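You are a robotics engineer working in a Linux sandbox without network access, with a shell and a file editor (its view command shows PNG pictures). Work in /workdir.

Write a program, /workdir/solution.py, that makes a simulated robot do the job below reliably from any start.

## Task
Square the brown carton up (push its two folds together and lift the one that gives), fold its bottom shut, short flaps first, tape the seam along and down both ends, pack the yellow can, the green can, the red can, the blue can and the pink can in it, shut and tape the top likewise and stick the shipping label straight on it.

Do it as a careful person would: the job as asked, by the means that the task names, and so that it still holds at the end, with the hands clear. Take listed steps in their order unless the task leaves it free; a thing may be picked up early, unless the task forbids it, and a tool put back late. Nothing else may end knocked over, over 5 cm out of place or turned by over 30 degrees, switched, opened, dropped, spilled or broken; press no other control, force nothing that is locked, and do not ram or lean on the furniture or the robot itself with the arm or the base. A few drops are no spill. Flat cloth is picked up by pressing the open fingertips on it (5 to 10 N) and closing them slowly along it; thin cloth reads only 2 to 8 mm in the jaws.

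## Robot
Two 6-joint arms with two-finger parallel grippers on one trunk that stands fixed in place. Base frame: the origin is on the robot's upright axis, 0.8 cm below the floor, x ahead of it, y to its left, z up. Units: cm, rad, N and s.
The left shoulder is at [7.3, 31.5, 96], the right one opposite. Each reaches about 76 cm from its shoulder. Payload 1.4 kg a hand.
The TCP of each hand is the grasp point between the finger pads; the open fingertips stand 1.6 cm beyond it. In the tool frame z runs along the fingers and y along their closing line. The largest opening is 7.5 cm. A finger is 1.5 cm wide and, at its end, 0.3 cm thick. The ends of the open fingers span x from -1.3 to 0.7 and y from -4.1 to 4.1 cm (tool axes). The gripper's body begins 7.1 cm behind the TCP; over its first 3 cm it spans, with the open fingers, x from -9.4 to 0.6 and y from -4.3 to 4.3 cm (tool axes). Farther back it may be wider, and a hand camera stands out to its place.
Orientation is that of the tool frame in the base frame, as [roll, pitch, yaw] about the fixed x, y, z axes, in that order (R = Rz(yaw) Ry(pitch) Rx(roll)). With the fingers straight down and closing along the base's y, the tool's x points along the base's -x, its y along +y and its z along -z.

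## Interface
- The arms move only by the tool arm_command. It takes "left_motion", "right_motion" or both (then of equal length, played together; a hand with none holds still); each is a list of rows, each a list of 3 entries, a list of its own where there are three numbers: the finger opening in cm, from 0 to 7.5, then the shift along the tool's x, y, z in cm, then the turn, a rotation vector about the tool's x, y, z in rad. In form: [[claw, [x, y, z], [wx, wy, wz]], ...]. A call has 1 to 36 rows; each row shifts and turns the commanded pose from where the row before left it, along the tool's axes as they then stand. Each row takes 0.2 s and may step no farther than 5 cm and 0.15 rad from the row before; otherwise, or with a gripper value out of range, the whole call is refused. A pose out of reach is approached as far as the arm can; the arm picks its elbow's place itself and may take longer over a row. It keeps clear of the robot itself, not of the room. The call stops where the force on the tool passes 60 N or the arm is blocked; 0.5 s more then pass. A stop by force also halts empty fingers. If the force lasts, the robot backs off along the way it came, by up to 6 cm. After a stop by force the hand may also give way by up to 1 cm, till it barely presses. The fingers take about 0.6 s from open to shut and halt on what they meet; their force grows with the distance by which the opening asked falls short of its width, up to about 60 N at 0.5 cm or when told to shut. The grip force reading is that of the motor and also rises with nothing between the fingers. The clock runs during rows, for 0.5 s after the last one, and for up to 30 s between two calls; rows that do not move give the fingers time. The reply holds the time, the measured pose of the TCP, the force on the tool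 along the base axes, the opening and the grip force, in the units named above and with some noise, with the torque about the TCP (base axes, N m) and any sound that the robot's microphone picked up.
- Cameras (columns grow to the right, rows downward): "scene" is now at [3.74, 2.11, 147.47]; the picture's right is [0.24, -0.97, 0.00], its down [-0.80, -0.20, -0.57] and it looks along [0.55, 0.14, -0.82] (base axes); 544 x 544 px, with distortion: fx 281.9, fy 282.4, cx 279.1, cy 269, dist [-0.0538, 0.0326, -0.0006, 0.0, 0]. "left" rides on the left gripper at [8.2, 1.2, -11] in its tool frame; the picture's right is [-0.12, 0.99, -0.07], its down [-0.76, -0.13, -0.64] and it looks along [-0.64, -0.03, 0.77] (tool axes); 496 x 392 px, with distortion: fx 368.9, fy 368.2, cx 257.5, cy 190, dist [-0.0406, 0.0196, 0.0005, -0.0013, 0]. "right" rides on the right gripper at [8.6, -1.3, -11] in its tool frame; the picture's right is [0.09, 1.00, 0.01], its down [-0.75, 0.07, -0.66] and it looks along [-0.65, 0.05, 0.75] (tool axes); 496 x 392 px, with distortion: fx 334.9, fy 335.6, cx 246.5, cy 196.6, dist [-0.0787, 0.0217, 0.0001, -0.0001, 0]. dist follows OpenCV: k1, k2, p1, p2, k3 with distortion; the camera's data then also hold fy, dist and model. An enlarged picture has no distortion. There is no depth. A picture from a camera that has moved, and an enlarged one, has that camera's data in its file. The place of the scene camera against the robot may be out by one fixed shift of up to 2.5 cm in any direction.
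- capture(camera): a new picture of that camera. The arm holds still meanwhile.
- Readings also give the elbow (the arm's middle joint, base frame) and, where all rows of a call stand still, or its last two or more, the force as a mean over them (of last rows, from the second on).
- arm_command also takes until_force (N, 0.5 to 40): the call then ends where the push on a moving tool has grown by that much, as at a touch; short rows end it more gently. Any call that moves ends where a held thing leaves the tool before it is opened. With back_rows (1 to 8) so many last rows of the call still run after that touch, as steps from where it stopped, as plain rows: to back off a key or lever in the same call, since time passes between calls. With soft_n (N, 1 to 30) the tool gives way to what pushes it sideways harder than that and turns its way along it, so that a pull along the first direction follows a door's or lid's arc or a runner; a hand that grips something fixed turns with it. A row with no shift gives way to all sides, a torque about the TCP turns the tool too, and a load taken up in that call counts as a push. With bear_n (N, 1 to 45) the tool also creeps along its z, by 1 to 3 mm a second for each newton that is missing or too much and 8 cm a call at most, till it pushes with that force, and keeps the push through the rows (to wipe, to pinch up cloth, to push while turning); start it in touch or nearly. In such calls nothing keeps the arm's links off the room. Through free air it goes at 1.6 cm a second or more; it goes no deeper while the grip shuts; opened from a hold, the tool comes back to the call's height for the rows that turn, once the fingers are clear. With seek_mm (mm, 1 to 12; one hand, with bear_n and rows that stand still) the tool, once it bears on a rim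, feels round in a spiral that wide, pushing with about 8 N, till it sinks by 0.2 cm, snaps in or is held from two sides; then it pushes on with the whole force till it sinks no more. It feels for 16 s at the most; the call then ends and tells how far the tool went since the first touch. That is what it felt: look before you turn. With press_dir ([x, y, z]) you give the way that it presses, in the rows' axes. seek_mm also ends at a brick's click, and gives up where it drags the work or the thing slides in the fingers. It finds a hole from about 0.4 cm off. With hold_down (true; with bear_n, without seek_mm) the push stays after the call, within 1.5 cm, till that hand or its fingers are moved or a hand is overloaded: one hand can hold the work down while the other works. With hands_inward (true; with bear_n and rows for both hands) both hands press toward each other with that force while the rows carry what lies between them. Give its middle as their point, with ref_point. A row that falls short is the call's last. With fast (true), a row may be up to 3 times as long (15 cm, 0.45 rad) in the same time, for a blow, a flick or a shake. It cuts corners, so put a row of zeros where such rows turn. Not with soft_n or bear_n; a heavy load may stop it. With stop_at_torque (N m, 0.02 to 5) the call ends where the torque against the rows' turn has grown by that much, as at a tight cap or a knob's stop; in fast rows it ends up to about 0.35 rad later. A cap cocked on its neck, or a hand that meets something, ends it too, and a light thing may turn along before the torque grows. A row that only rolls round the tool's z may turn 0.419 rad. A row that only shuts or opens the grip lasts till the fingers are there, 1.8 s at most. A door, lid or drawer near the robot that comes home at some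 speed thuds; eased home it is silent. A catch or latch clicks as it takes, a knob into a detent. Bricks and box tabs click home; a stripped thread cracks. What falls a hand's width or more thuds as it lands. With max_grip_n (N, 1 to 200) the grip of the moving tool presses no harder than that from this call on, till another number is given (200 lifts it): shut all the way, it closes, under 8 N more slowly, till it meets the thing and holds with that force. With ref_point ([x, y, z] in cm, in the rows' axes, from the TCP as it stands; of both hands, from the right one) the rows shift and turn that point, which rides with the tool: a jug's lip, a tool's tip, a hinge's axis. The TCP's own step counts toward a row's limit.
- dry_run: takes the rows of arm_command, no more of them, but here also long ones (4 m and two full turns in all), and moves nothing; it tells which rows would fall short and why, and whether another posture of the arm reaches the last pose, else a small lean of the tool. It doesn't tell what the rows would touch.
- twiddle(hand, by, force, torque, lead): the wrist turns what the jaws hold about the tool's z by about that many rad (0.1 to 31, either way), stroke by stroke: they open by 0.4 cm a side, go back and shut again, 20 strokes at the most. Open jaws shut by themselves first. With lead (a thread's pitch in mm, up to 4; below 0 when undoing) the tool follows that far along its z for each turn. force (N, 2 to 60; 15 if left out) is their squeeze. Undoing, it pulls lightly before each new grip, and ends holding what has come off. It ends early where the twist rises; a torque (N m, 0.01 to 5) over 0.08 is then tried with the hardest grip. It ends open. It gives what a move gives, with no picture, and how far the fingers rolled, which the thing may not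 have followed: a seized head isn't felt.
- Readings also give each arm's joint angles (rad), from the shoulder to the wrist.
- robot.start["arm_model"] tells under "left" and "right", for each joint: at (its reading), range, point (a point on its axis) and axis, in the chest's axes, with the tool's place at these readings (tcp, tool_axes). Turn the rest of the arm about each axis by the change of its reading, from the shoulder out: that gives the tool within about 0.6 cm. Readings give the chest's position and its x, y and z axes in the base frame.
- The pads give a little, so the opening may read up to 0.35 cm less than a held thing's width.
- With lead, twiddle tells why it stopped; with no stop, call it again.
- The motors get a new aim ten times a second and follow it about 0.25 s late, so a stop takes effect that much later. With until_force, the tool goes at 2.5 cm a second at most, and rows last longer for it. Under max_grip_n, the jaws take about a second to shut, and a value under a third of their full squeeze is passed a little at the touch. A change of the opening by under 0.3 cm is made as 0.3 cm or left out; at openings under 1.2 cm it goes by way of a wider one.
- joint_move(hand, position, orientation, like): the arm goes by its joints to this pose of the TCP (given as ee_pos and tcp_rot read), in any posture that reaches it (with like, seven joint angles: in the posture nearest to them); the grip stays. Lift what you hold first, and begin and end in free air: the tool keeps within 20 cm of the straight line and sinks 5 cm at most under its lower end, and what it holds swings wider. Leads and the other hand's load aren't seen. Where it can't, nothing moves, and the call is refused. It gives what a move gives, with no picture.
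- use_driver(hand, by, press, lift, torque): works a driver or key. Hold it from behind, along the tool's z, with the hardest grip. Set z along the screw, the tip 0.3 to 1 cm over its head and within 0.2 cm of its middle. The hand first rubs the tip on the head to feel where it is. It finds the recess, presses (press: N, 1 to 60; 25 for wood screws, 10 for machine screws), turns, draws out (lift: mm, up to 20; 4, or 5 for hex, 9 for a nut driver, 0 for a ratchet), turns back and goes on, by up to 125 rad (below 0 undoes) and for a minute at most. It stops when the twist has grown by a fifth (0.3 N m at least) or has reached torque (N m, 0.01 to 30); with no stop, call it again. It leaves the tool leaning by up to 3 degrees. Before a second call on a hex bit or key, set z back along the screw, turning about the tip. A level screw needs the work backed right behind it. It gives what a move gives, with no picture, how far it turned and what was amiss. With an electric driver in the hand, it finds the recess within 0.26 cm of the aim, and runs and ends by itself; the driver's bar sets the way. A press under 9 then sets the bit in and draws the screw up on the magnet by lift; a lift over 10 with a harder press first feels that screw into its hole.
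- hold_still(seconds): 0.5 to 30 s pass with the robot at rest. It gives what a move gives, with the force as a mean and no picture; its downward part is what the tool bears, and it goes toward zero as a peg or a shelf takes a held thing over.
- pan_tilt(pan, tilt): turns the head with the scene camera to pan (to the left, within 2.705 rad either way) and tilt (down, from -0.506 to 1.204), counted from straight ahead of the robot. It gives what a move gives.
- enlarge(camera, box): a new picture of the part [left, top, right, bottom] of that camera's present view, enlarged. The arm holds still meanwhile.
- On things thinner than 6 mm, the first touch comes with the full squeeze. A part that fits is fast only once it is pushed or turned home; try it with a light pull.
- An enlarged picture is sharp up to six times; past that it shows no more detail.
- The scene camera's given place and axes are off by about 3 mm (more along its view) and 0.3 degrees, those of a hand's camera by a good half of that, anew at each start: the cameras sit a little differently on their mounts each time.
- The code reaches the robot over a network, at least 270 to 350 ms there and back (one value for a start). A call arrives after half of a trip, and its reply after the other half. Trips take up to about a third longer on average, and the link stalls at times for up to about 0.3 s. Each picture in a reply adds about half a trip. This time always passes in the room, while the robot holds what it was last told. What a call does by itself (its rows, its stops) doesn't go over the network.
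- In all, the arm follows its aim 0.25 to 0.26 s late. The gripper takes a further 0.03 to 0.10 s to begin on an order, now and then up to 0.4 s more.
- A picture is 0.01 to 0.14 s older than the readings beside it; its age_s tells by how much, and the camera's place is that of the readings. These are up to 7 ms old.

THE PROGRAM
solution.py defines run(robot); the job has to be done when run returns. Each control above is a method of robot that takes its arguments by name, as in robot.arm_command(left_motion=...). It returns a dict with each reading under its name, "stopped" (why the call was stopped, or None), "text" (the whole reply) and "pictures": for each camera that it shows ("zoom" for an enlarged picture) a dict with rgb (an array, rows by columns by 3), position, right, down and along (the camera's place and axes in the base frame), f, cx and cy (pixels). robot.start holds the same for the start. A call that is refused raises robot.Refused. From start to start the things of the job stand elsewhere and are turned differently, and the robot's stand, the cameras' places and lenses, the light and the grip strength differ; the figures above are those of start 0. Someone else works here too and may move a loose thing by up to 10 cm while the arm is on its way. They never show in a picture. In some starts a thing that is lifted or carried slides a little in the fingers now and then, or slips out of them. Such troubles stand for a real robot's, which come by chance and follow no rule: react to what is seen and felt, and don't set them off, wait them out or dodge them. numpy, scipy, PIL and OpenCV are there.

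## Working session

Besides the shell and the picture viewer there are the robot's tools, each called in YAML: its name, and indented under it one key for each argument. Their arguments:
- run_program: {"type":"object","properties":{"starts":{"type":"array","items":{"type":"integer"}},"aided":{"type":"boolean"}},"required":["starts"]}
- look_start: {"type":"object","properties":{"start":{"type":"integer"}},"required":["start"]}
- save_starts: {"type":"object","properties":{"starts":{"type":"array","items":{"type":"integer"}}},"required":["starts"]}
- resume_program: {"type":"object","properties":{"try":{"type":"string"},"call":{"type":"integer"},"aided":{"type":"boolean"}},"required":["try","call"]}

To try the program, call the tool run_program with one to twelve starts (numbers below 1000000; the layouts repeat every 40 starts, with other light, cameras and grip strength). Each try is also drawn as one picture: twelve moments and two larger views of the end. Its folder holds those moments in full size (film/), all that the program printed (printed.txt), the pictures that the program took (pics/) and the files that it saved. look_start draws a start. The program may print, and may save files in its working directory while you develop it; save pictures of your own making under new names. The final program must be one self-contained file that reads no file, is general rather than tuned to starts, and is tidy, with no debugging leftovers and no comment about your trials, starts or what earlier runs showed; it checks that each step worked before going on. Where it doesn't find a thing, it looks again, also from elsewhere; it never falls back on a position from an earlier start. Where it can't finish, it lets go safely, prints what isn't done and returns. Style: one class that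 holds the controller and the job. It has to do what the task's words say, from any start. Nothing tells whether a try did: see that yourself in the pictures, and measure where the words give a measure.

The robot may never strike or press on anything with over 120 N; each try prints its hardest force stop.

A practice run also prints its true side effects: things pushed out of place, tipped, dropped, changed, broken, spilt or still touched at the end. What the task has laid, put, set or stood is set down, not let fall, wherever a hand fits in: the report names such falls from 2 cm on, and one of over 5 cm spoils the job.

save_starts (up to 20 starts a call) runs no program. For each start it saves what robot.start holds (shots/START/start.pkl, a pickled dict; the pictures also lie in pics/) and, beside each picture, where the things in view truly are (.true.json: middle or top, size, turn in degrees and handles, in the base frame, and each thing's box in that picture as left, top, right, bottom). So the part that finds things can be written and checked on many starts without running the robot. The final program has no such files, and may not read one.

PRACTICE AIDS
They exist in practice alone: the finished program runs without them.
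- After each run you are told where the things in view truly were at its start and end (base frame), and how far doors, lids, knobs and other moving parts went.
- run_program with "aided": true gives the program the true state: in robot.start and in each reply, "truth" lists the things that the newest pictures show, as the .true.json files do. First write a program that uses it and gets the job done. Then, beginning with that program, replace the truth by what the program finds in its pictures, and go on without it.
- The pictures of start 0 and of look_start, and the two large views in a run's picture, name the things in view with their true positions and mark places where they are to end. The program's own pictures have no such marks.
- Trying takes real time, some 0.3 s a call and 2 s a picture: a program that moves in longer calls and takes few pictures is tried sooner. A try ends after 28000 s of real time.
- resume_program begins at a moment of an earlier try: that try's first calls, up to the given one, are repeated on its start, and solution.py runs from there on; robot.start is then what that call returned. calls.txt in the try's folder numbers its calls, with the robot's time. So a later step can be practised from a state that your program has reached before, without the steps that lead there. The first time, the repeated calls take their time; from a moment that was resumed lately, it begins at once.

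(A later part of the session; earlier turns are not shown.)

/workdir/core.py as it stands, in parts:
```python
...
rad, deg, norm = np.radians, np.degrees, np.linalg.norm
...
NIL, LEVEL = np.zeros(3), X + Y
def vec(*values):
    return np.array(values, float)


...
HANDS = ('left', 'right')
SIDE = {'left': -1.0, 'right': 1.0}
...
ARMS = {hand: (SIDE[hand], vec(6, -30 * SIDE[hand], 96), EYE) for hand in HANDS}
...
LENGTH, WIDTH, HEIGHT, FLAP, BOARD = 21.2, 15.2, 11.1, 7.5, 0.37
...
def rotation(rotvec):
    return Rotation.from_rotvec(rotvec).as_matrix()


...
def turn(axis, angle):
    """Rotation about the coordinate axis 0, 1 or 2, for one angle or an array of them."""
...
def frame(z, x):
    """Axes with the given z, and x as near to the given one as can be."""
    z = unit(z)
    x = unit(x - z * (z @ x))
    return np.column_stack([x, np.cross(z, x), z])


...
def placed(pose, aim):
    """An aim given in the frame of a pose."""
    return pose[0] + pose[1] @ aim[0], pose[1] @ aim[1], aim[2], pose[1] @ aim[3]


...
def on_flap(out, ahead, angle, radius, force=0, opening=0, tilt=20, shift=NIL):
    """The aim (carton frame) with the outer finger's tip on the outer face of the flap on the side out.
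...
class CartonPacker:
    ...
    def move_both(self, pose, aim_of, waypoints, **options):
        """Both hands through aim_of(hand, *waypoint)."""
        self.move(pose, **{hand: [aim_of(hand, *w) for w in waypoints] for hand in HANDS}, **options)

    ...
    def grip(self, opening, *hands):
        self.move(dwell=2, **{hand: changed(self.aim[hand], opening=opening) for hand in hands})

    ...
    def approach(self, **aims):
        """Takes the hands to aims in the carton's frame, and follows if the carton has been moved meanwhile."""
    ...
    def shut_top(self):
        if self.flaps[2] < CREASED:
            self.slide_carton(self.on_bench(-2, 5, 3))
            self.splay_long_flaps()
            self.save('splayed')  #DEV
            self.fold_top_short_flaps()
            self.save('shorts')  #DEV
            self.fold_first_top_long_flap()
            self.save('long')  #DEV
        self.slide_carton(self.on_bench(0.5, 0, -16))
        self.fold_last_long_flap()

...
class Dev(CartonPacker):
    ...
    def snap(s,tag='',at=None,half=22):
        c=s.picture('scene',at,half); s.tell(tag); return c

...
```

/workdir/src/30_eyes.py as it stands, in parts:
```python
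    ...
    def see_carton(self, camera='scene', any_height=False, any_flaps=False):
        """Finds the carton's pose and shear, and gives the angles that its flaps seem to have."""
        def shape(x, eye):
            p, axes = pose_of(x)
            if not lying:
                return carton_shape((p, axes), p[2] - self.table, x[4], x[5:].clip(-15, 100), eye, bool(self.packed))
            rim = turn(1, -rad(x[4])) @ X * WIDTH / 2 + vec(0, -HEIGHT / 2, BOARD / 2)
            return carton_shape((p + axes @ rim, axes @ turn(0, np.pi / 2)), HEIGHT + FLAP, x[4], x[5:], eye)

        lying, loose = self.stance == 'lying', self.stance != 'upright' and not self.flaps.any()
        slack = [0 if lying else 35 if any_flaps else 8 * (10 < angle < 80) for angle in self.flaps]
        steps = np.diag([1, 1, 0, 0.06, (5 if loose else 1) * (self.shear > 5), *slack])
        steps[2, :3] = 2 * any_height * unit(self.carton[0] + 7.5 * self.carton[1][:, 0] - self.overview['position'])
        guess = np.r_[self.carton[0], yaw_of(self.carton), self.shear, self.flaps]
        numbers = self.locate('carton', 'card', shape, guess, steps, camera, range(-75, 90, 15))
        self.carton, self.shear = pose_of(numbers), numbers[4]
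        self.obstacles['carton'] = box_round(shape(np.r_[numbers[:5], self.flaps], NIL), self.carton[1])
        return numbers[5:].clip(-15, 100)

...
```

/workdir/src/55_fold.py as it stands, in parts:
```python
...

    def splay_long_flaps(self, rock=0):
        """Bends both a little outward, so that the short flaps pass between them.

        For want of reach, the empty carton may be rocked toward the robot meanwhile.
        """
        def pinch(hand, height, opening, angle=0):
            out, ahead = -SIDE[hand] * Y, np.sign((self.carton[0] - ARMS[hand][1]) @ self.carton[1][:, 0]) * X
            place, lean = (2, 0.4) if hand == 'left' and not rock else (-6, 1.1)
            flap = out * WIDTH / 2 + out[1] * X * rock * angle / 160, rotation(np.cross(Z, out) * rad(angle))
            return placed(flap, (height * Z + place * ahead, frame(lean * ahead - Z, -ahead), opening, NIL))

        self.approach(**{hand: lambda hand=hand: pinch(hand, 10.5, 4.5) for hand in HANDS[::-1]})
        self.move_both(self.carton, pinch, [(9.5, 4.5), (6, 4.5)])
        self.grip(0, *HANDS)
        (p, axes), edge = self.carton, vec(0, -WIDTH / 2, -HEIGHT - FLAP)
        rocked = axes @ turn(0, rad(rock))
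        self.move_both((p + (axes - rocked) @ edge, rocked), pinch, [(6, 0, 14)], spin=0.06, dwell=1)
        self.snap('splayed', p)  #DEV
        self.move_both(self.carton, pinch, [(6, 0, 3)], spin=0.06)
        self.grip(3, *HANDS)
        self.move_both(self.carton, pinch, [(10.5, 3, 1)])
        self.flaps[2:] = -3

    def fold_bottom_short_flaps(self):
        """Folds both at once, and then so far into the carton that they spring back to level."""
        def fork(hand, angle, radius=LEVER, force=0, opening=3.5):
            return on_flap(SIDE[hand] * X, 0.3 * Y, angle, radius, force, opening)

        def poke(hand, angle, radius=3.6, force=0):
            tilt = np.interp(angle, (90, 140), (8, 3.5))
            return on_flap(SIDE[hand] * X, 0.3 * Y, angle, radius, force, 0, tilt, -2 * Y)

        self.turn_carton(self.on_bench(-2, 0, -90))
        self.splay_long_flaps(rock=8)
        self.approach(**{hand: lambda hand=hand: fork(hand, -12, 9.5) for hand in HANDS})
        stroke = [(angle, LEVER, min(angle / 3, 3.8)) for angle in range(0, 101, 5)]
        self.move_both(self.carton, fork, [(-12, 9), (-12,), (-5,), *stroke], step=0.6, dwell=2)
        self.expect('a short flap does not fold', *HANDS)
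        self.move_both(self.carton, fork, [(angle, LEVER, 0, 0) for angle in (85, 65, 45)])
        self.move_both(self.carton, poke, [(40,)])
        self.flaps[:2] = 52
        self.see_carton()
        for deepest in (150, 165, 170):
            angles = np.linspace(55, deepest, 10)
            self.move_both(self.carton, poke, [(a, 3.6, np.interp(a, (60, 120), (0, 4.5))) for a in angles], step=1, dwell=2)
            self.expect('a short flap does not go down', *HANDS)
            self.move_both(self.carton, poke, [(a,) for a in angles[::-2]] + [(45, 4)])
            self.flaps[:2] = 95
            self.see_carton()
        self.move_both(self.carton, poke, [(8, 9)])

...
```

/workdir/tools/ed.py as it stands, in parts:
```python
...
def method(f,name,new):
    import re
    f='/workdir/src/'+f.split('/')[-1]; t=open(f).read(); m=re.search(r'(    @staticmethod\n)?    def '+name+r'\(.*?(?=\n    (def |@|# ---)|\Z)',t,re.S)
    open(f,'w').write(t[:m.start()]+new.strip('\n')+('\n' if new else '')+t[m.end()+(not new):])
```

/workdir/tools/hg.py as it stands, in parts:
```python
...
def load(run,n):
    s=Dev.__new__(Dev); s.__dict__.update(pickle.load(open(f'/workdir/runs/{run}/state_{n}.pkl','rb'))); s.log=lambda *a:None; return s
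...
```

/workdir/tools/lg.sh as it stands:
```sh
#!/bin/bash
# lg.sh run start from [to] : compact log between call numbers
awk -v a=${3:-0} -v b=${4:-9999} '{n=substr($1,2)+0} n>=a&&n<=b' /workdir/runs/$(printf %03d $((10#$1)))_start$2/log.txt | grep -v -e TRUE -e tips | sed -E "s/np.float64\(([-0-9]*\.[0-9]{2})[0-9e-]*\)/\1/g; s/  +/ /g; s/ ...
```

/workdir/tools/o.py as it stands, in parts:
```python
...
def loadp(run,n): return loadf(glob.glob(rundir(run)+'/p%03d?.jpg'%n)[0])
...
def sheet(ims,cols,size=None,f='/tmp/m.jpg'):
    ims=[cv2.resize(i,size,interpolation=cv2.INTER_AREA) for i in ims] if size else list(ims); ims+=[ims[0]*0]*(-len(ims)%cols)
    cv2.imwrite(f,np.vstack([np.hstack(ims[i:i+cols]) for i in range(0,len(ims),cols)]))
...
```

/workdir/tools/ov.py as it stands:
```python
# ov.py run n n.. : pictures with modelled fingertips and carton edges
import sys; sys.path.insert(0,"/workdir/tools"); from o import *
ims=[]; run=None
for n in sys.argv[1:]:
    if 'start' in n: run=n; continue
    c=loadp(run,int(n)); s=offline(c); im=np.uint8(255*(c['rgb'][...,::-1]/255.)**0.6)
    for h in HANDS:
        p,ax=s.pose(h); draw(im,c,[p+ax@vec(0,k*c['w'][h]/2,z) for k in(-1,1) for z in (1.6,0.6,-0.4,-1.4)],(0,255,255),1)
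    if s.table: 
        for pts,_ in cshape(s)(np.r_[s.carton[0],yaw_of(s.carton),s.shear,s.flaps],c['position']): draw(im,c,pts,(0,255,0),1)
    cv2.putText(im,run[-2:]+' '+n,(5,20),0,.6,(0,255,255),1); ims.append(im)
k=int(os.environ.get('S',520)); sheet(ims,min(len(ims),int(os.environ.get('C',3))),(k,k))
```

```bash
cd /workdir && cut -c1-150 runs/097_start130/log.txt; rm -f /tmp/m.jpg; S=520 C=3 python3 tools/ov.py 095_start120 202 204 097_start130 $(grep "long TRUE" runs/097_start130/log.txt | sed 's/\].*//;s/\[//'); for f in runs/095*/log.txt; do echo $f $(grep "a short flap does not go down" $f | sed 's/.*go down//' | head -3); done
```

```text
[474] CHECKPOINT shut_top  t 1004.5
[478] see carton [ 38.1   9.   86.2 -16.   91.    0.    0.    0.    0. ] 0.97 T lt-1
[480] short [-0.5 -0.  -0. ] [ 1.3 -0.3 -0. ]
[481] short [ 0.5  0.1 -0. ] [-0.4 -0.1 -0. ]
[483] see carton [39.3  4.9 86.2  7.  91.   0.   0.   0.   0. ] 0.96 T lt-1
[486] see carton [39.3  4.9 86.2  7.  91.   0.   0.   0.   0. ] 0.84 T lt-1 lw87
[490] splayed TRUE babo=90 bato=-13 frto=-13 leto=-1 lewa=87 ([41.2, -2.8, 80.3], -173.0, 90) [40.3, 4.9, 75.3]
[493] CHECKPOINT splayed t 1057.0
[496] see carton [39.3  4.9 86.2  9.  91.   0.   0.  -3.  -3. ] 0.44 T bt-1 ft-1 lt-1 lw87
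[498] crease 20 4.5 -0.1 [-0.3 -0.5 -0.2] [-0.5  0.3 -0.4]
[499] crease 40 4.4 -0.0 [-0.4 -0.5 -0.3] [-0.4  0.3 -0.4]
[500] crease 60 4.3 -0.1 [-0.4 -0.5 -0.3] [-0.3  0.3 -0.4]
[501] expect a short flap does not fold [-0.4 -0.6 -0.4]
[503] see carton [ 38.3   4.4  86.2   8.   93.  102.    0.   -3.   -3. ] 0.7 T bt-1 ft-1 lt2 lw87 rt103
[505] crease 20 4.5 0.7 [ 0.3  0.2 -0.2] [-0.3 -1.  -0.8]
[506] crease 33 5.2 0.5 [ 0.1  0.3 -0. ] [-0.3 -1.2 -0.9]
[507] crease 48 5.7 -0.4 [-0.6  0.2 -0.6] [-0.4 -1.2 -0.9]
[508] crease 68 5.3 -0.6 [-0.6  0.1 -0.7] [-0.6 -1.1 -0.9]
[509] expect a short flap does not fold [-0.6  0.2 -0.5]
[511] see carton [ 36.8   3.9  86.2   8.   93.  102.   47.   -3.   -3. ] 0.59 T bt-1 ft-1 lt50 rt103
[512] expect the short flaps do not go down [-0.1  0.4 -0.7]
[514] see carton [ 36.5   4.3  86.2   9.   93.  102.  102.   -3.   -3. ] 0.67 T bt-1 ft-1 lt103 lw87 rt103
[514] CHECKPOINT shorts t 1102.8
[517] crease 20 5.5 0.4 [ 0.  -0.3 -0. ] [-0.   0.1 -0.6]
[518] crease 36 5.9 0.2 [ 0.  -0.4 -0.2] [-0.   0.1 -0.6]
[519] crease 54 6.1 -0.0 [ 0.  -0.4 -0.4] [-0.   0.1 -0.6]
[520] crease 74 6.1 -0.1 [-0.2  0.1 -0.1] [-0.1  0.3 -0.7]
[521] expect a long flap does not fold [-0.3  0.2 -0. ]
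[522] long TRUE babo=90 bato=-1 frto=91 leto=103 lewa=87 rito=103 ([39.0, -3.4, 80.3], -172.0, 90) [37.9, 4.2, 75.3]
[525] see carton [37.   4.1 86.2  9.  93.  90.  90.  47.  -3. ] 0.9 T bt-1 ft49 lt89 lw87 rt85
[525] CHECKPOINT long t 1128.4
[528] see carton [37.   4.  86.2  9.  93.  90.  90.  48.  -3. ] 0.95 T bt-1 ft49 lt89 rt85
[530] short [ 0.2  0.  -0. ] [ 0.1 -0.2 -0. ]
[532] see carton [ 41.6  -0.2  86.2 -14.   94.   90.   90.   49.   -3. ] 0.95 T bt-1 ft49 lt89 rt85
[535] see carton [ 41.6  -0.2  86.2 -14.   94.   90.   90.   49.   -3. ] 0.95 T bt-1 ft49 lt89 lw87 rt85
[538] crease 20 5.5 0.9 [ 0.2  0.4 -0.2] [-0.7 -0.4 -0.3]
[539] crease 31 6.4 0.3 [ 0.1  0.2 -0.6] [-0.7 -0.3 -0.3]
[540] crease 49 6.6 -0.1 [ 0.1  0.3 -0.8] [-0.7 -0.4 -0.3]
[541] crease 69 6.6 -0.5 [-0.   0.2 -0.8] [-0.7 -0.4 -0.3]
[542] expect a long flap does not fold [-0.2 -0.3  0. ]
[544] see carton [ 41.2   0.1  86.2 -15.   94.   90.   90.   51.   47. ] 0.95 T bt49 ft53 lt89 lw87 rt89
[545] end TRUE bato=49 frbo=90 frto=53 leto=89 lewa=87 rito=89 ([40.7, -7.4, 80.3], 165.0, 90) [42.6, 0.0, 75.3]
[545] CHECKPOINT end t 1182.0
runs/095_start120/log.txt [ 1.7 -1.3 3.1] [1.8 1.4 3.2] [ 2. -1.6 3.4] [2.1 0.7 3.3]
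runs/095_start121/log.txt [ 0. 0.3 -0.3] [-0. -0.3 -0.2] [-0.2 -0.1 -0.3] [-0.1 0.1 -0.1] [-0.3 -0.3 -0.3] [-0.2 0.5 0.1]
runs/095_start123/log.txt [ 0.1 0.4 -0.2] [ 0.1 -0.2 -0.2] [-0.1 0. 0.1] [-0. 0.1 -0. ] [-0.1 -0.3 0.2] [0.2 0.3 0.3]
runs/095_start124/log.txt [-0.1 0.6 -0.1] [ 0.1 -0.3 -0. ] [-0.2 0. 0.2] [-0.2 0.1 0.2] [-0.2 -0.3 0.3] [-0.1 0.4 0.3]
runs/095_start127/log.txt [-0.1 0.3 -0.2] [-0. -0.2 -0. ] [-0.5 -0. -0.2] [-0.2 0.2 -0. ] [-0.4 -0.3 -0. ] [-0.2 0.6 0.1]
runs/095_start130/log.txt [-0.2 0.4 -0.4] [-0.1 -0.3 -0.3] [-0.3 0. -0.2] [-0.2 0.2 -0.1] [-0.2 -0.3 0.1] [-0.1 0.4 0.1]
runs/095_start131/log.txt [ 0. 0.3 -0.3] [-0. -0.3 -0.3] [-0.3 0.1 -0.2] [-0.1 0.3 -0. ] [-0.3 -0.3 -0.1] [-0.1 0.5 0.1]
runs/095_start139/log.txt [ 0.2 0.5 -0. ] [-0.1 -0.3 -0.1] [-0.1 0.1 0. ] [-0.5 0.3 0.2] [-0.1 -0.2 0.2] [-0.5 0.6 0.4]
runs/095_start147/log.txt [-0. 0.4 -0.3] [ 0.1 -0.6 -0.4] [-0.4 -0.1 -0.2] [-0.3 0.2 0.1] [-0.3 -0.3 0. ] [0. 0.4 0.2]
runs/095_start148/log.txt [0.3 0.4 0.1] [-0.1 -0.5 -0.3] [0.1 0.2 0.3] [-0.3 0.1 0.2] [-0.1 -0.2 0.1] [-0.2 0.5 0.2]
```

View /tmp/m.jpg

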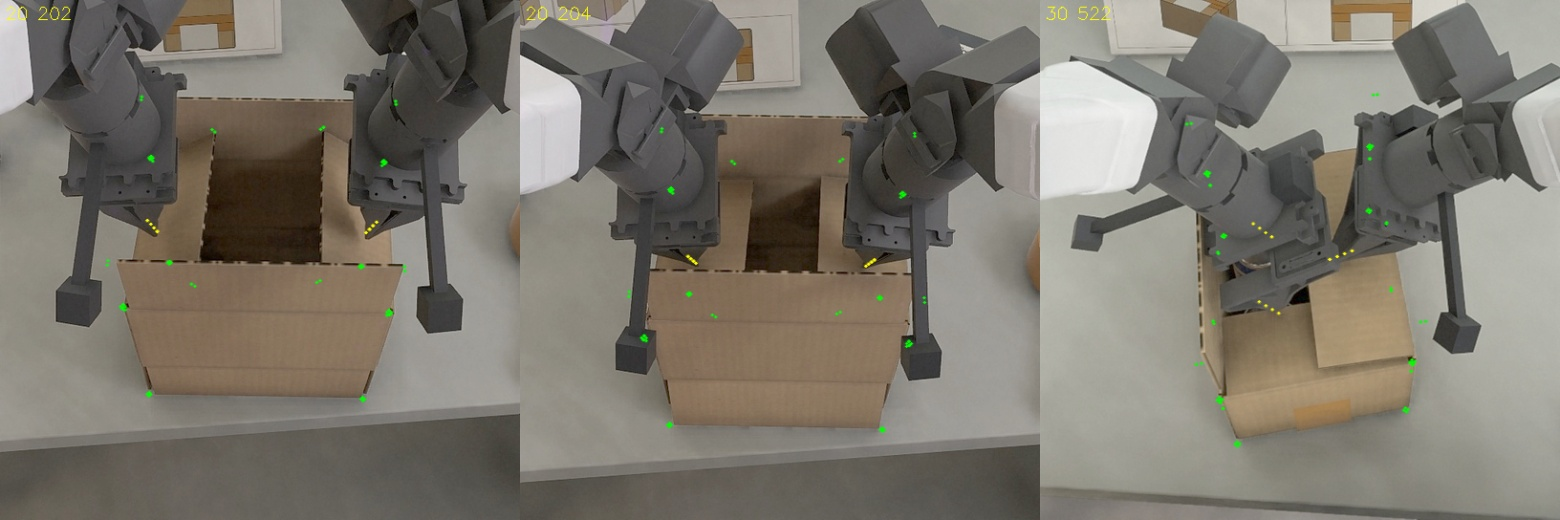

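```bash
cd /workdir && for f in runs/095*/log.txt runs/089*/log.txt; do echo ${f:5:12} $(awk '/CHECKPOINT true_carton_up/{f=1} f&&/see carton|sheared|splayed/{print} f&&/not go down/{print; exit}' $f | python3 -c "
import sys,re
for l in sys.stdin:
    m=re.search(r'(?:lw|lewa=)(\d+)',l); t=m[1] if m else '?'
    if 'see carton' in l: print(l.split('[')[2].split()[4]+'/'+t,end=' ')
    elif 'go down' in l: print('JAM' if float(l.split('[')[2].split(']')[0].split()[2])>1.2 else 'ok')
    else: print('('+t+')',end=' ')
"); done; python3 - <<'E'
import json
for n in (184,188,198,202,204,219):
    try: print(n,[(t['name'][13:],t['now']) for t in json.load(open(f'/workdir/runs/095_start120/truth_{n}.json')) if 'wall' in t['name'] and 'now' in t])
    except Exception as e: print(n,'-')
E
```

```text
095_start120 57./59 (135) 89./89 89./89 (85) 87./86 88./87 JAM
095_start121 59./60 (135) 87./86 86./86 (82) 86./84 87./87 ok
095_start123 56./57 (135) 88./88 87./88 (82) 86./84 86./87 ok
095_start124 60./60 (135) 89./89 89./89 (85) 88./86 88./88 ok
095_start127 57./59 (135) 89./87 87./87 (82) 86./84 86./87 ok
095_start130 54./57 (135) 88./87 87./87 (83) 87./85 87./87 ok
095_start131 59./59 (135) 87./87 86./87 (81) 85./84 87./87 ok
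095_start139 58./60 (135) 89./88 89./88 (85) 89./87 87./87 ok
095_start147 57./61 (135) 89./89 89./89 (85) 89./87 88./87 ok
095_start148 57./58 (135) 90./90 89./90 (82) 87./84 87./87 ok
089_start112
089_start114
089_start80/
089_start81/ 59./60 (135) 88./88 88./88 (83) 85./84 86./87 ok
089_start83/ 59./60 (135) 89./90 90./90 (85) 88./87 88./88 ok
089_start84/ 60./61 (135) 88./89 88./89 (84) 88./86 88./87 ok
089_start85/
089_start86/
089_start88/ 62./63 (135) 90./88 90./88 (84) 89./86 89./88 ok
089_start89/
089_start95/ 55./58 (135) 89./89 89./89 (84) 88./87 88./87 ok
089_start97/ 60./61 (135) 87./87 87./87 (82) 84./84 85./87 ok
184 -
188 [('back wall', 91.2), ('left wall', 88.8), ('right wall', 88.8)]
198 [('right wall', 86.5), ('left wall', 86.5), ('back wall', 93.5)]
202 [('left wall', 87.3), ('right wall', 87.3), ('back wall', 92.7)]
204 [('left wall', 87.4), ('right wall', 87.4), ('back wall', 92.6)]
219 [('left wall', 89.1), ('back wall', 90.9), ('right wall', 89.1)]
```

```bash
cd /workdir && cat > /tmp/e.py <<'E'
import sys; sys.path.insert(0,'tools'); from ed import *
F='src/55_fold.py'
method(F,'splay_long_flaps','''    def splay_long_flaps(self):
        """Bends both a little outward, so that the short flaps pass between them.

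        For want of reach, the empty carton is rocked toward the robot meanwhile, and it is set down square.
        """
        def pinch(hand, height, opening, angle=0, shear=0):
            out, ahead = -SIDE[hand] * Y, np.sign((self.carton[0] - ARMS[hand][1]) @ self.carton[1][:, 0]) * X
            place, lean = (2, 0.4) if hand == 'left' and not empty else (-6, 1.1)
            flap = (out + out[1] * X * rad(shear) * empty) * WIDTH / 2, rotation(np.cross(Z, out) * rad(angle))
            return placed(flap, (height * Z + place * ahead, frame(lean * ahead - Z, -ahead), opening, NIL))

        empty = not self.packed
        self.approach(**{hand: lambda hand=hand: pinch(hand, 10.5, 4.5) for hand in HANDS[::-1]})
        self.move_both(self.carton, pinch, [(9.5, 4.5), (6, 4.5)])
        self.grip(0, *HANDS)
        (p, axes), edge, shear = self.carton, vec(0, -WIDTH / 2, -HEIGHT - FLAP), 1.3 * (93 - self.shear)
        rocked = axes @ turn(0, rad(8) * empty)
        self.move_both((p + (axes - rocked) @ edge, rocked), pinch, [(6, 0, 14, shear + 5)], spin=0.06, dwell=1)
        self.snap('splayed', p)  #DEV
        self.move_both(self.carton, pinch, [(6, 0, 3, shear)], spin=0.06)
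        self.grip(3, *HANDS)
        self.move_both(self.carton, pinch, [(10.5, 3, 1)])
        self.flaps[2:] = -3
''')
sub(F,'''        def poke(hand, angle, radius=3.6, force=0):
            tilt = np.interp(angle, (90, 140), (8, 3.5))
            return on_flap(SIDE[hand] * X, 0.3 * Y, angle, radius, force, 0, tilt, -2 * Y)
''','''        def poke(hand, angle, radius=3.6, force=0):
            tilt = np.interp(angle, (100, 140), (13, 3.5))
            return on_flap(SIDE[hand] * X, 0.3 * Y, angle, radius, force, 0, tilt, -2 * Y)
''','''            self.move_both(self.carton, poke, [(a, 3.6, np.interp(a, (60, 120), (0, 4.5))) for a in angles], step=1, dwell=2)
''','''            stroke = [(a, np.interp(a, (105, 135), (4.8, 3.6)), np.interp(a, (55, 90), (0, 4.5))) for a in angles]
            self.move_both(self.carton, poke, stroke, step=1, dwell=2)
''','self.splay_long_flaps(rock=8)','self.splay_long_flaps()','self.move_both(self.carton, poke, [(40,)])','self.move_both(self.carton, poke, [(40, 4.5)])','[(45, 4)])','[(45, 4.5)])')
sub('src/30_eyes.py',"camera, range(-75, 90, 15))","camera,\n                              range(-75, 90, 15) if self.shear < 5 else range(-45, 60, 15))")
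E
python3 /tmp/e.py; for s in 139 124 130; do echo == $s; k=$(grep -n "TROUBLE" runs/095_start$s/log.txt | grep -v "slipped\|not give" | head -1 | cut -d: -f1); sed -n "$((k-(s==130?16:5))),$((k+(s==130?32:0)))p" runs/095_start$s/log.txt | cut -c1-200; done; cat src/70_label.py
```

```text
== 139
[226] expect a long flap does not fold [0.2 0.7 0.4]
[228] see carton [ 40.5   0.2  92.7 -17.   86.   95.   95.   53.   46. ] 0.97 T bb49 bt1 fb53 lb94 lw87 rb94
[228] CHECKPOINT tape  t 457.1
[230] see tape gun [ 24.6 -37.9  77.  -88. ] 0.99 off [-0.1 -0.4 -0.2  0.1]
[231] TEXT right hand out of reach, approached as far as the arm can: row 3 (row 3: the arm would meet the robot's body; short by 1.4 cm and 0.0 rad)
[232] TROUBLE a move failed: out of reach
== 124
[513] spill 0.1
[514] see carton [94.3 15.5 84.6 10.  93.  90.  90.  90.  90. ] 0.34 T bt90 ft90 lt90 lw87 rt90
[514] spill 0.09
[516] see carton [ 76.   70.4  84.6 -17.   93.   90.   90.   90.   90. ] 0.93 T bt90 ft90 lt90 lw87
[516] spill 0.34
[516] TROUBLE the right arm does not reach
== 130
[277] roll [11.47  0.65 14.   -2.5   0.7 ] at [10.93  0.26  1.18] F [-2. -0.  0.] lean 14 rips 0
[278] roll [11.47  1.   14.   -2.5   0.7 ] at [10.33  0.29  1.67] F [-2.  0. -0.] lean 13 rips 0
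[279] roll [10.27  1.77 14.  ] at [9.86 0.19 1.77] F [ 0. -0. -0.] lean 13 rips 0
[280] roll [10.27  1.67 14.    0.   -5.5 ] at [ 9.84 -0.04  1.55] F [ 0.  0. -5.] lean 13 rips 0
[281] roll [ 5.97  1.77  3.   -1.   -6.  ] at [ 5.09 -0.07  1.51] F [-1. -1. -5.] lean 2 rips 0
[284] hold2 TRUE babo=90 frbo=53 lebo=94 lewa=87 ribo=96 ([37.9, -5.1, 87.7], -26.0, 90) [41.3, 1.8, 92.6]
[286] roll [-9.5   1.51 43.   -1.   -4.5 ] at [-10.59   0.69   1.29] F [-0. -0. -4.] lean 42 rips 0
[287] roll [-10.2    1.29  45.    -0.5   -4.  ] at [-11.36   0.69   1.1 ] F [ 1. -0. -4.] lean 44 rips 0
[288] roll [-10.7    1.29  45.    -0.5   -4.  ] at [-11.69   0.59   1.14] F [ 0. -0. -4.] lean 44 rips 0
[289] roll [-11.2    1.29  45.    -0.5   -3.35] at [-12.51   0.56   0.99] F [ 2.  1. -5.] lean 44 rips 0
[290] roll [-11.7    1.29  45.    -0.5   -2.7 ] at [-13.54  -0.71  -1.2 ] F [ 1.  1. -1.] lean 42 rips 0
[291] roll [-13.54  -0.41  54.     4.    -1.  ] at [-13.14  -0.62  -0.78] F [ 3.  0. -0.] lean 55 rips 0
[292] roll [-13.14  -4.91  54.     4.5   -1.5 ] at [-12.51  -0.81  -5.38] F [ 3. -1. -1.] lean 55 rips 0
[293] roll [-13.01  -5.68  28.     5.  ] at [-10.91  -0.86  -5.05] F [ 5.  3. -3.] lean 32 rips 0
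[294] roll [-16.01   7.    30.  ] at [-16.06   0.2    7.1 ] F [-0. -1.  0.] lean 30 rips 0
[295] cut TRUE babo=90 frbo=53 lebo=94 lewa=92 ribo=93 ([45.8, -4.9, 87.7], 4.0, 90) [45.3, 2.8, 92.6]
[295] TROUBLE the tape was not cut
[300] TEXT left hand out of reach, approached as far as the arm can: row 1 (row 1: the arm can't take that pose from this posture; short by 0.0 cm and 0.087 rad)
[309] see tape gun [ 27.7 -36.7  77.6 -85. ] 1.0 off [-0.7 -0.3  0.2  0.6]
[311] SEARCH carton
[313] see carton [44.8  3.4 93.3  4.  87.  93.  42.  51.  50. ] 0.97 T 
[313] spill 0.12
[314] see carton [44.8  3.5 93.3  4.  87.  93.  43.  50.  53. ] 0.97 T 
[314] CHECKPOINT tape  t 637.2
[316] see tape gun [ 27.8 -36.7  77.6 -85. ] 0.99 off [-0.6 -0.3  0.2  0.9]
[321] see carton [44.8  3.5 93.3  4.  87.  93.  42.  50.  50. ] 0.83 T bb53 fb53 lb94 lw87 rb93
[322] expect the long flaps do not go down [-0.4  0.  -0.5]
[323] see carton [44.8  3.7 93.3  3.  88.  90.  90.  90.  90. ] 0.83 T bb90 fb90 lb94 lt-1 lw87 rb93
[324] LEANT 10.38
[327] roll [11.5 -6.   8.  -6. ] at [11.34 -0.06 -5.54] F [-6.  1. -1.] lean 10 rips 1
[328] roll [11.34 -1.5  14.   -4.5   1.  ] at [11.4  -0.08 -1.66] F [-5. -0.  1.] lean 15 rips 2
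[329] roll [11.4 -1.1 14.  -4.5  0.7] at [11.41  0.03 -0.87] F [-4.  0.  0.] lean 16 rips 0
[330] roll [11.4  -0.75 14.   -4.5   0.7 ] at [11.18  0.31  0.28] F [-4.  0. -1.] lean 16 rips 1
[331] roll [11.4 -0.4 14.  -4.5  0.7] at [7.92 1.12 1.4 ] F [-2.  1. -4.] lean 12 rips 0
[332] roll [10.2  1.5 14. ] at [9.23 0.13 1.71] F [ 1.  0. -0.] lean 15 rips 1
[333] roll [10.2   1.61 14.    0.   -5.5 ] at [9.2  0.02 1.29] F [ 0. -0. -5.] lean 15 rips 1
[334] roll [ 5.9   1.71  3.   -1.   -6.  ] at [ 4.56 -0.25  1.2 ] F [-1.  0. -5.] lean 4 rips 1
[337] hold2 TRUE babo=90 frbo=90 lebo=94 lewa=87 ribo=93 ([45.5, -4.0, 87.7], 3.0, 90) [45.0, 3.6, 92.6]
[339] roll [-9.5  1.2 43.  -1.  -4.5] at [-9.95  0.19  1.16] F [-1. -0. -5.] lean 42 rips 6
[340] roll [-10.2    1.16  45.    -0.5   -4.  ] at [-10.46   0.08   1.2 ] F [ 0.  0. -4.] lean 45 rips 0
[341] roll [-10.7    1.16  45.    -0.5   -4.  ] at [-13.18  -1.65  -2.51] F [ 1.  1. -3.] lean 39 rips 0
[342] roll [-13.18  -0.54  54.     4.    -1.  ] at [-11.78  -1.51  -0.04] F [ 2.  1. -0.] lean 56 rips 0
[343] TEXT heard: snap, rip
[343] roll [-11.78  -5.04  54.     4.5   -1.5 ] at [-11.33  -1.29  -5.57] F [ 3.  1. -1.] lean 54 rips 1
[344] TEXT heard: snap
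[344] roll [-11.83  -5.87  28.     5.  ] at [-11.24   0.42  -4.8 ] F [ 4. -1.  0.] lean 30 rips 0
[345] roll [-14.83   7.    30.  ] at [-14.73  -0.     7.33] F [ 0.  1. -1.] lean 30 rips 0
[346] cut TRUE babo=90 frbo=90 lebo=94 lewa=87 ribo=93 ([46.6, -3.6, 87.7], 8.0, 90) [45.5, 4.0, 92.6]
[354] see tape gun [ 27.4 -37.   77.6 -85. ] 1.0 off [-0.7 -0.3  0.2  0.6]

    # ------------------------------------------------------------------ the label

    @staticmethod
    def at_label(camera, pitch, opening):
        """The aim (label frame) with one finger over and one under the label's free end."""
        return touch(vec(1.4 - LABEL[0] / 2, 0, -0.15), turn(1, rad(pitch)) @ frame(X, camera * Y), opening)

    def laying_label(self, camera, droop, opening=0):
        """The aim (frame of the label's place) that has the far end of the drooping label on the carton."""
        return touch(5 * X - turn(1, rad(droop)) @ X * 9.5, self.at_label(camera, 22, 0)[1], opening)

    def label_plan(self):
        """The carton's pose, the side of the right hand's camera and its pitch that suit the feeder's place."""
        def worth(plan):
            pose, camera, pitch = plan
            aims = [placed(self.label, changed(self.at_label(camera, pitch, 2.5), way)) for way in (NIL, -4 * X, 10 * Z)]
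            points, radii = self.balls_at('right', *aims)
            carton = pose[0] - HEIGHT / 2 * Z, pose[1], vec(LENGTH, WIDTH, HEIGHT) / 2 + 0.3
            gap = min(*self.gaps((points, radii), 'feeder', 'carton').values(), (box_gap(points, carton) - radii).min())
            if pose is not self.carton:
                gap = min(gap, *self.gaps(self.balls_at('right', self.clasp(pose, 'right', 1)), 'carton').values())
            margin = self.margin('right', *aims, *[placed(pose, self.laying_label(camera, droop)) for droop in (8, 50)])
            return min(margin, 0.2) + min(gap, 0.7) / 5 - pitch / 200 - apart(pose, self.carton) / 300

        poses = [self.carton] + [self.on_bench(1, y, 22) for y in (3, 6, 9)]
        return max(product(poses, (-1, 1), (30, 38)), key=worth)

    def take_label(self, camera, pitch):
        aim = self.at_label(camera, pitch, 2.5)
        for _ in range(4):
            before = self.label
            self.travel('right', changed(aim, vec(-4, 0, 0.6)), self.label)
            self.see_label()
            if norm(self.label[0] - before[0]) < 1.5:
                self.move(self.label, 0.7, right=aim)
                self.move(self.label, 0.3, right=changed(aim, 0.8 * Z, 0), dwell=2)
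                self.move(self.label, 1, right=changed(aim, vec(-1, 0, 14), 0))
                balls = vec((-2, 0, -1.5), (2, -2, -3), (2, 2, -3), (1, -2, -5), (1, 2, -5)) - aim[0]
                self.held['right'] = {'name': 'label', 'tip': FINGERTIP, 'weight': 0, 'middle': NIL,
                                      'balls': np.c_[balls @ aim[1], [4] * 5]}
                self.picture('right')  #DEV
                if self.label_at(self.label) is None:
                    return
                self.held['right'] = None
        raise RuntimeError('the label could not be taken')

    def stick_label(self):
        """Lays it on a long flap from its far end on, pins it with the left hand, lets go and presses it all over."""
        def dab(x, y, height=0, force=0):
            return touch(vec(x, y, height + 0.3), frame(vec(0.08, -0.35, -1), Y), 3, -force * Z)

        self.park('left')
        self.see_label()
        pose, camera, pitch = self.label_plan()
        self.log('plan', pose[0], deg(yaw_of(pose)), camera, pitch)  #DEV
        lay = partial(self.laying_label, camera)
        self.slide_carton(pose)
        self.park('left')
        self.take_label(camera, pitch)
        self.approach(right=lambda: changed(lay(36), vec(0, -3, 5)))
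        place = (self.carton[0] - 3 * self.carton[1][:, 1], self.carton[1])
        self.move(place, 0.7, right=[lay(droop) for droop in (36, 28, 20, 14, 8)])
        self.held['right'] = None
        self.travel('left', dab(3, 0, 6), place)
        self.move(place, 1, left=[dab(3, 0), dab(3, 0, 0, 9)], dwell=1)
        self.move(place, 0.5, right=[changed(lay(8, 1.5), way) for way in (0.7 * Z, vec(-5, 0, 1.5))])
        self.nudge('right', vec(0, -3, 4))
        self.park('right')
        self.move(place, left=[dab(3, 0), dab(3, 0, 1.2)])
        for y, x in product((0, -2.5, 2.5), (3.2, 1.6, 0, -1.6, -3.2)):
            self.move(place, left=[dab(x, y, 1.2), dab(x, y), dab(x, y, 0, 12), dab(x, y, 0, 12), dab(x, y), dab(x, y, 1.2)])
        self.nudge('left', 6 * Z)
        self.park('left')
        label = self.label_at(place)
        if label is None or apart(label, place) > 3.5:
            raise RuntimeError('the label does not lie straight on the carton')
```

```bash
cd /workdir && W=170 tools/lg.sh 095 130 256 277; echo; W=170 tools/lg.sh 095 124 497 513; rm -f /tmp/m.jpg; ls runs/095_start130/p2[5-9]*.jpg runs/095_start124/p50*.jpg | sed 's/.*\///' | tr '\n' ' '
```

```text
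[257] see carton [41.5 0.2 93.3 -16 87 95 95 52 47] 0.98 T bb49 fb53 lb96 lw87 rb96
[257] CP tape t 514.4
[259] see tape gun [28.3 -35.5 77.6 -87] 0.99 off [-0.6 -0.3 0.2 0.2]
[264] see carton [41.6 0.2 93.3 -16 87 95 95 50 47] 0.87 T bb49 fb53 lb96 lw87 rb96
[265] expect the long flaps do not go down [-0.7 0.2 -0.5]
[266] see carton [41.4 0.2 93.3 -16 87 90 90 90 90] 0.84 T bb90 fb90 lb96 lt-1 lw87 rb96
[270] roll [11.5 -6 8 -6] at [11.31 -0.04 -5.93] F [-6 0 -1] lean 7 rips 0
[271] roll [11.31 -1.5 14 -4.5 1] at [11.47 0 -1.41] F [-5 -0 1] lean 14 rips 0
[272] roll [11.47 -1.1 14 -4.5 0.7] at [11.37 -0.02 -0.69] F [-5 -0 1] lean 14 rips 0
[273] roll [11.47 -0.75 14 -4.5 0.7] at [11.41 -0.03 -0.35] F [-5 -0 1] lean 14 rips 0
[274] roll [11.47 -0.4 14 -4.5 0.7] at [11.18 -0.09 0.38] F [-4 1 0] lean 14 rips 0
[275] roll [11.47 -0.05 14 -4.5 0.7] at [10.84 0.3 0.89] F [-4 0 -0] lean 14 rips 0
[276] roll [11.47 0.3 14 -2.5 0.7] at [11.06 0.36 0.92] F [-2 -0 -0] lean 14 rips 0
[277] roll [11.47 0.65 14 -2.5 0.7] at [10.93 0.26 1.18] F [-2 -0 0] lean 14 rips 0

[499] see tape gun [36 -41.1 76 -70] 0.98 off [-0.1 -0.6 -0.1 0.3]
[499] CP put_gun_back t 1063.8
[499] CP stick_label t 1063.8
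[501] see label on its feeder [59 -33.3 80.6 -22] 0.63 off [-0 -0.6 -0.1 0.2]
[501] plan [41.02 0.28 84.6] -17.24 -1 30
[503] see label on its feeder [59 -33.3 80.6 -22] 0.61 off [-0 -0.6 -0.1 0.2]
[508] see label [59 -33.3 80.6 -22] 0.0 off [2.1 -1.4 -11.1 -0.8]
[510] see carton [41 0.2 84.6 -18 93 90 90 90 90] 0.35 T bt90 ft90 lt90 lw87 rt90
[510] SEARCH carton
[512] see carton [43.2 -0.5 84.6 -17 93 90 90 90 90] 0.33 T bt90 ft90 lt90 lw87 rt90
[512] spill 0.0
[513] see carton [59.6 -1.9 84.6 2 93 90 90 90 90] 0.22 T bt90 ft90 lt90 lw87 rt90
[513] spill 0.1
p501z.jpg p503z.jpg p507r.jpg p508z.jpg p257z.jpg p259r.jpg p264z.jpg p266z.jpg p268r.jpg p284z.jpg p295z.jpg 
```

```bash
cd /workdir && rm -f /tmp/m.jpg && cat > /tmp/a.py <<'E'
import sys; sys.path.insert(0,"/workdir/tools"); from o import *
g=lambda r,n:np.uint8(255*(loadp(r,n)['rgb'][...,::-1]/255.)**0.7)
n2=int(sorted(glob.glob('runs/095_start130/p32[3-6]r.jpg'))[0][-8:-5])
sheet([g('095_start130',n) for n in (268,284,295,n2,337,346)],3,(520,480))
E
python3 /tmp/a.py; cat tools/rips.py; python3 tools/rips.py 089 095 | cut -c1-200
```

```text
import sys,glob,re
for d in sorted(sum((glob.glob('/workdir/runs/'+a+'*') for a in sys.argv[1:]),[])):
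    o=''; n=0
    for l in open(d+'/log.txt'):
        m=re.search(r'roll \[.*\] at \[(.*?)\].*rips (\d+)',l)
        if 'snap' in l and 'TEXT' in l: o+=' SNAP'
        if m:
            x,y,z=map(float,m[1].split()); n+=int(m[2])
            if int(m[2]): o+=' %s(%.1f,%.1f)'%(m[2],x,z)
        if 'cut TRUE' in l or ('TROUBLE' in l and o): print(d[14:],n,o); o=''; n=0
089_start81 13  3(11.6,-1.6) 1(10.2,1.2) 1(5.5,1.2) 7(-10.2,1.1) 1(-11.9,-5.7) SNAP
089_start83 14  1(11.3,-5.8) 2(11.5,-1.1) 1(10.1,1.4) 1(5.2,1.0) 7(-10.2,1.0) 1(-11.8,-1.1) 1(-11.8,-5.6) SNAP
089_start84 11  2(11.7,-1.1) 1(11.1,0.7) 1(5.5,1.2) 6(-10.2,1.3) 1(-11.7,-5.5) SNAP
089_start88 13  2(11.4,-1.5) 1(10.6,0.7) 1(5.1,0.9) 8(-10.0,1.1) 1(-12.0,-5.4) SNAP
089_start95 13  2(11.8,-1.3) 1(11.2,0.5) 1(6.0,1.1) 7(-9.8,1.3) 1(-11.6,-1.0) 1(-11.6,-5.3) SNAP
089_start97 14  1(11.3,-6.0) 2(11.6,-1.3) 1(10.0,0.7) 1(5.2,0.7) 8(-9.9,1.0) 1(-11.5,-5.4) SNAP
095_start121 13  2(11.5,-1.3) 1(7.8,1.4) 1(9.6,1.4) 1(5.3,1.3) 7(-10.1,1.2) 1(-11.8,-5.2) SNAP
095_start123 12  2(11.7,-1.1) 1(10.4,0.8) 1(5.8,0.8) 7(-9.8,0.9) 1(-11.1,-5.7) SNAP
095_start123 16  SNAP 2(11.4,-6.0) 2(11.5,-0.9) 1(11.0,0.4) 1(5.5,0.7) 7(-9.9,0.8) SNAP 3(-11.8,-5.9) SNAP
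095_start124 14  2(11.8,-1.2) 1(10.4,1.2) 1(5.7,1.2) 8(-10.0,1.3) 2(-11.8,-5.5) SNAP
095_start124 13  1(11.4,-5.9) SNAP 2(11.5,-0.9) 1(11.2,0.3) 1(5.6,1.1) 6(-9.9,1.1) SNAP 2(-11.9,-5.7) SNAP
095_start127 15  1(11.3,-5.9) 2(11.5,-1.2) 1(11.1,0.2) 1(9.9,1.1) 1(9.8,1.0) 1(5.6,1.0) 7(-10.0,1.1) 1(-11.8,-5.4) SNAP
095_start130 0 
095_start130 14  1(11.3,-5.5) 2(11.4,-1.7) 1(11.2,0.3) 1(9.2,1.7) 1(9.2,1.3) 1(4.6,1.2) 6(-9.9,1.2) SNAP 1(-11.3,-5.6) SNAP
095_start131 13  1(11.3,-1.3) 1(11.3,-0.8) 1(10.8,1.1) 1(9.9,2.3) 1(9.3,1.8) 1(4.9,1.8) 6(-10.4,1.5) 1(-12.0,-4.9) SNAP
095_start147 14  2(11.9,-1.1) 1(11.4,1.1) 1(5.9,1.5) 8(-10.1,1.5) 2(-11.7,-4.8) SNAP
095_start147 14  SNAP 2(11.6,-5.7) 2(11.7,-0.7) 1(9.8,1.1) 1(5.8,1.2) 5(-10.4,1.2) 1(-11.8,-5.1) SNAP 2(-12.3,-4.8)
095_start148 12  2(11.5,-1.1) 1(10.8,0.9) 1(5.0,1.3) 7(-10.2,1.2) 1(-12.0,-5.4) SNAP
```

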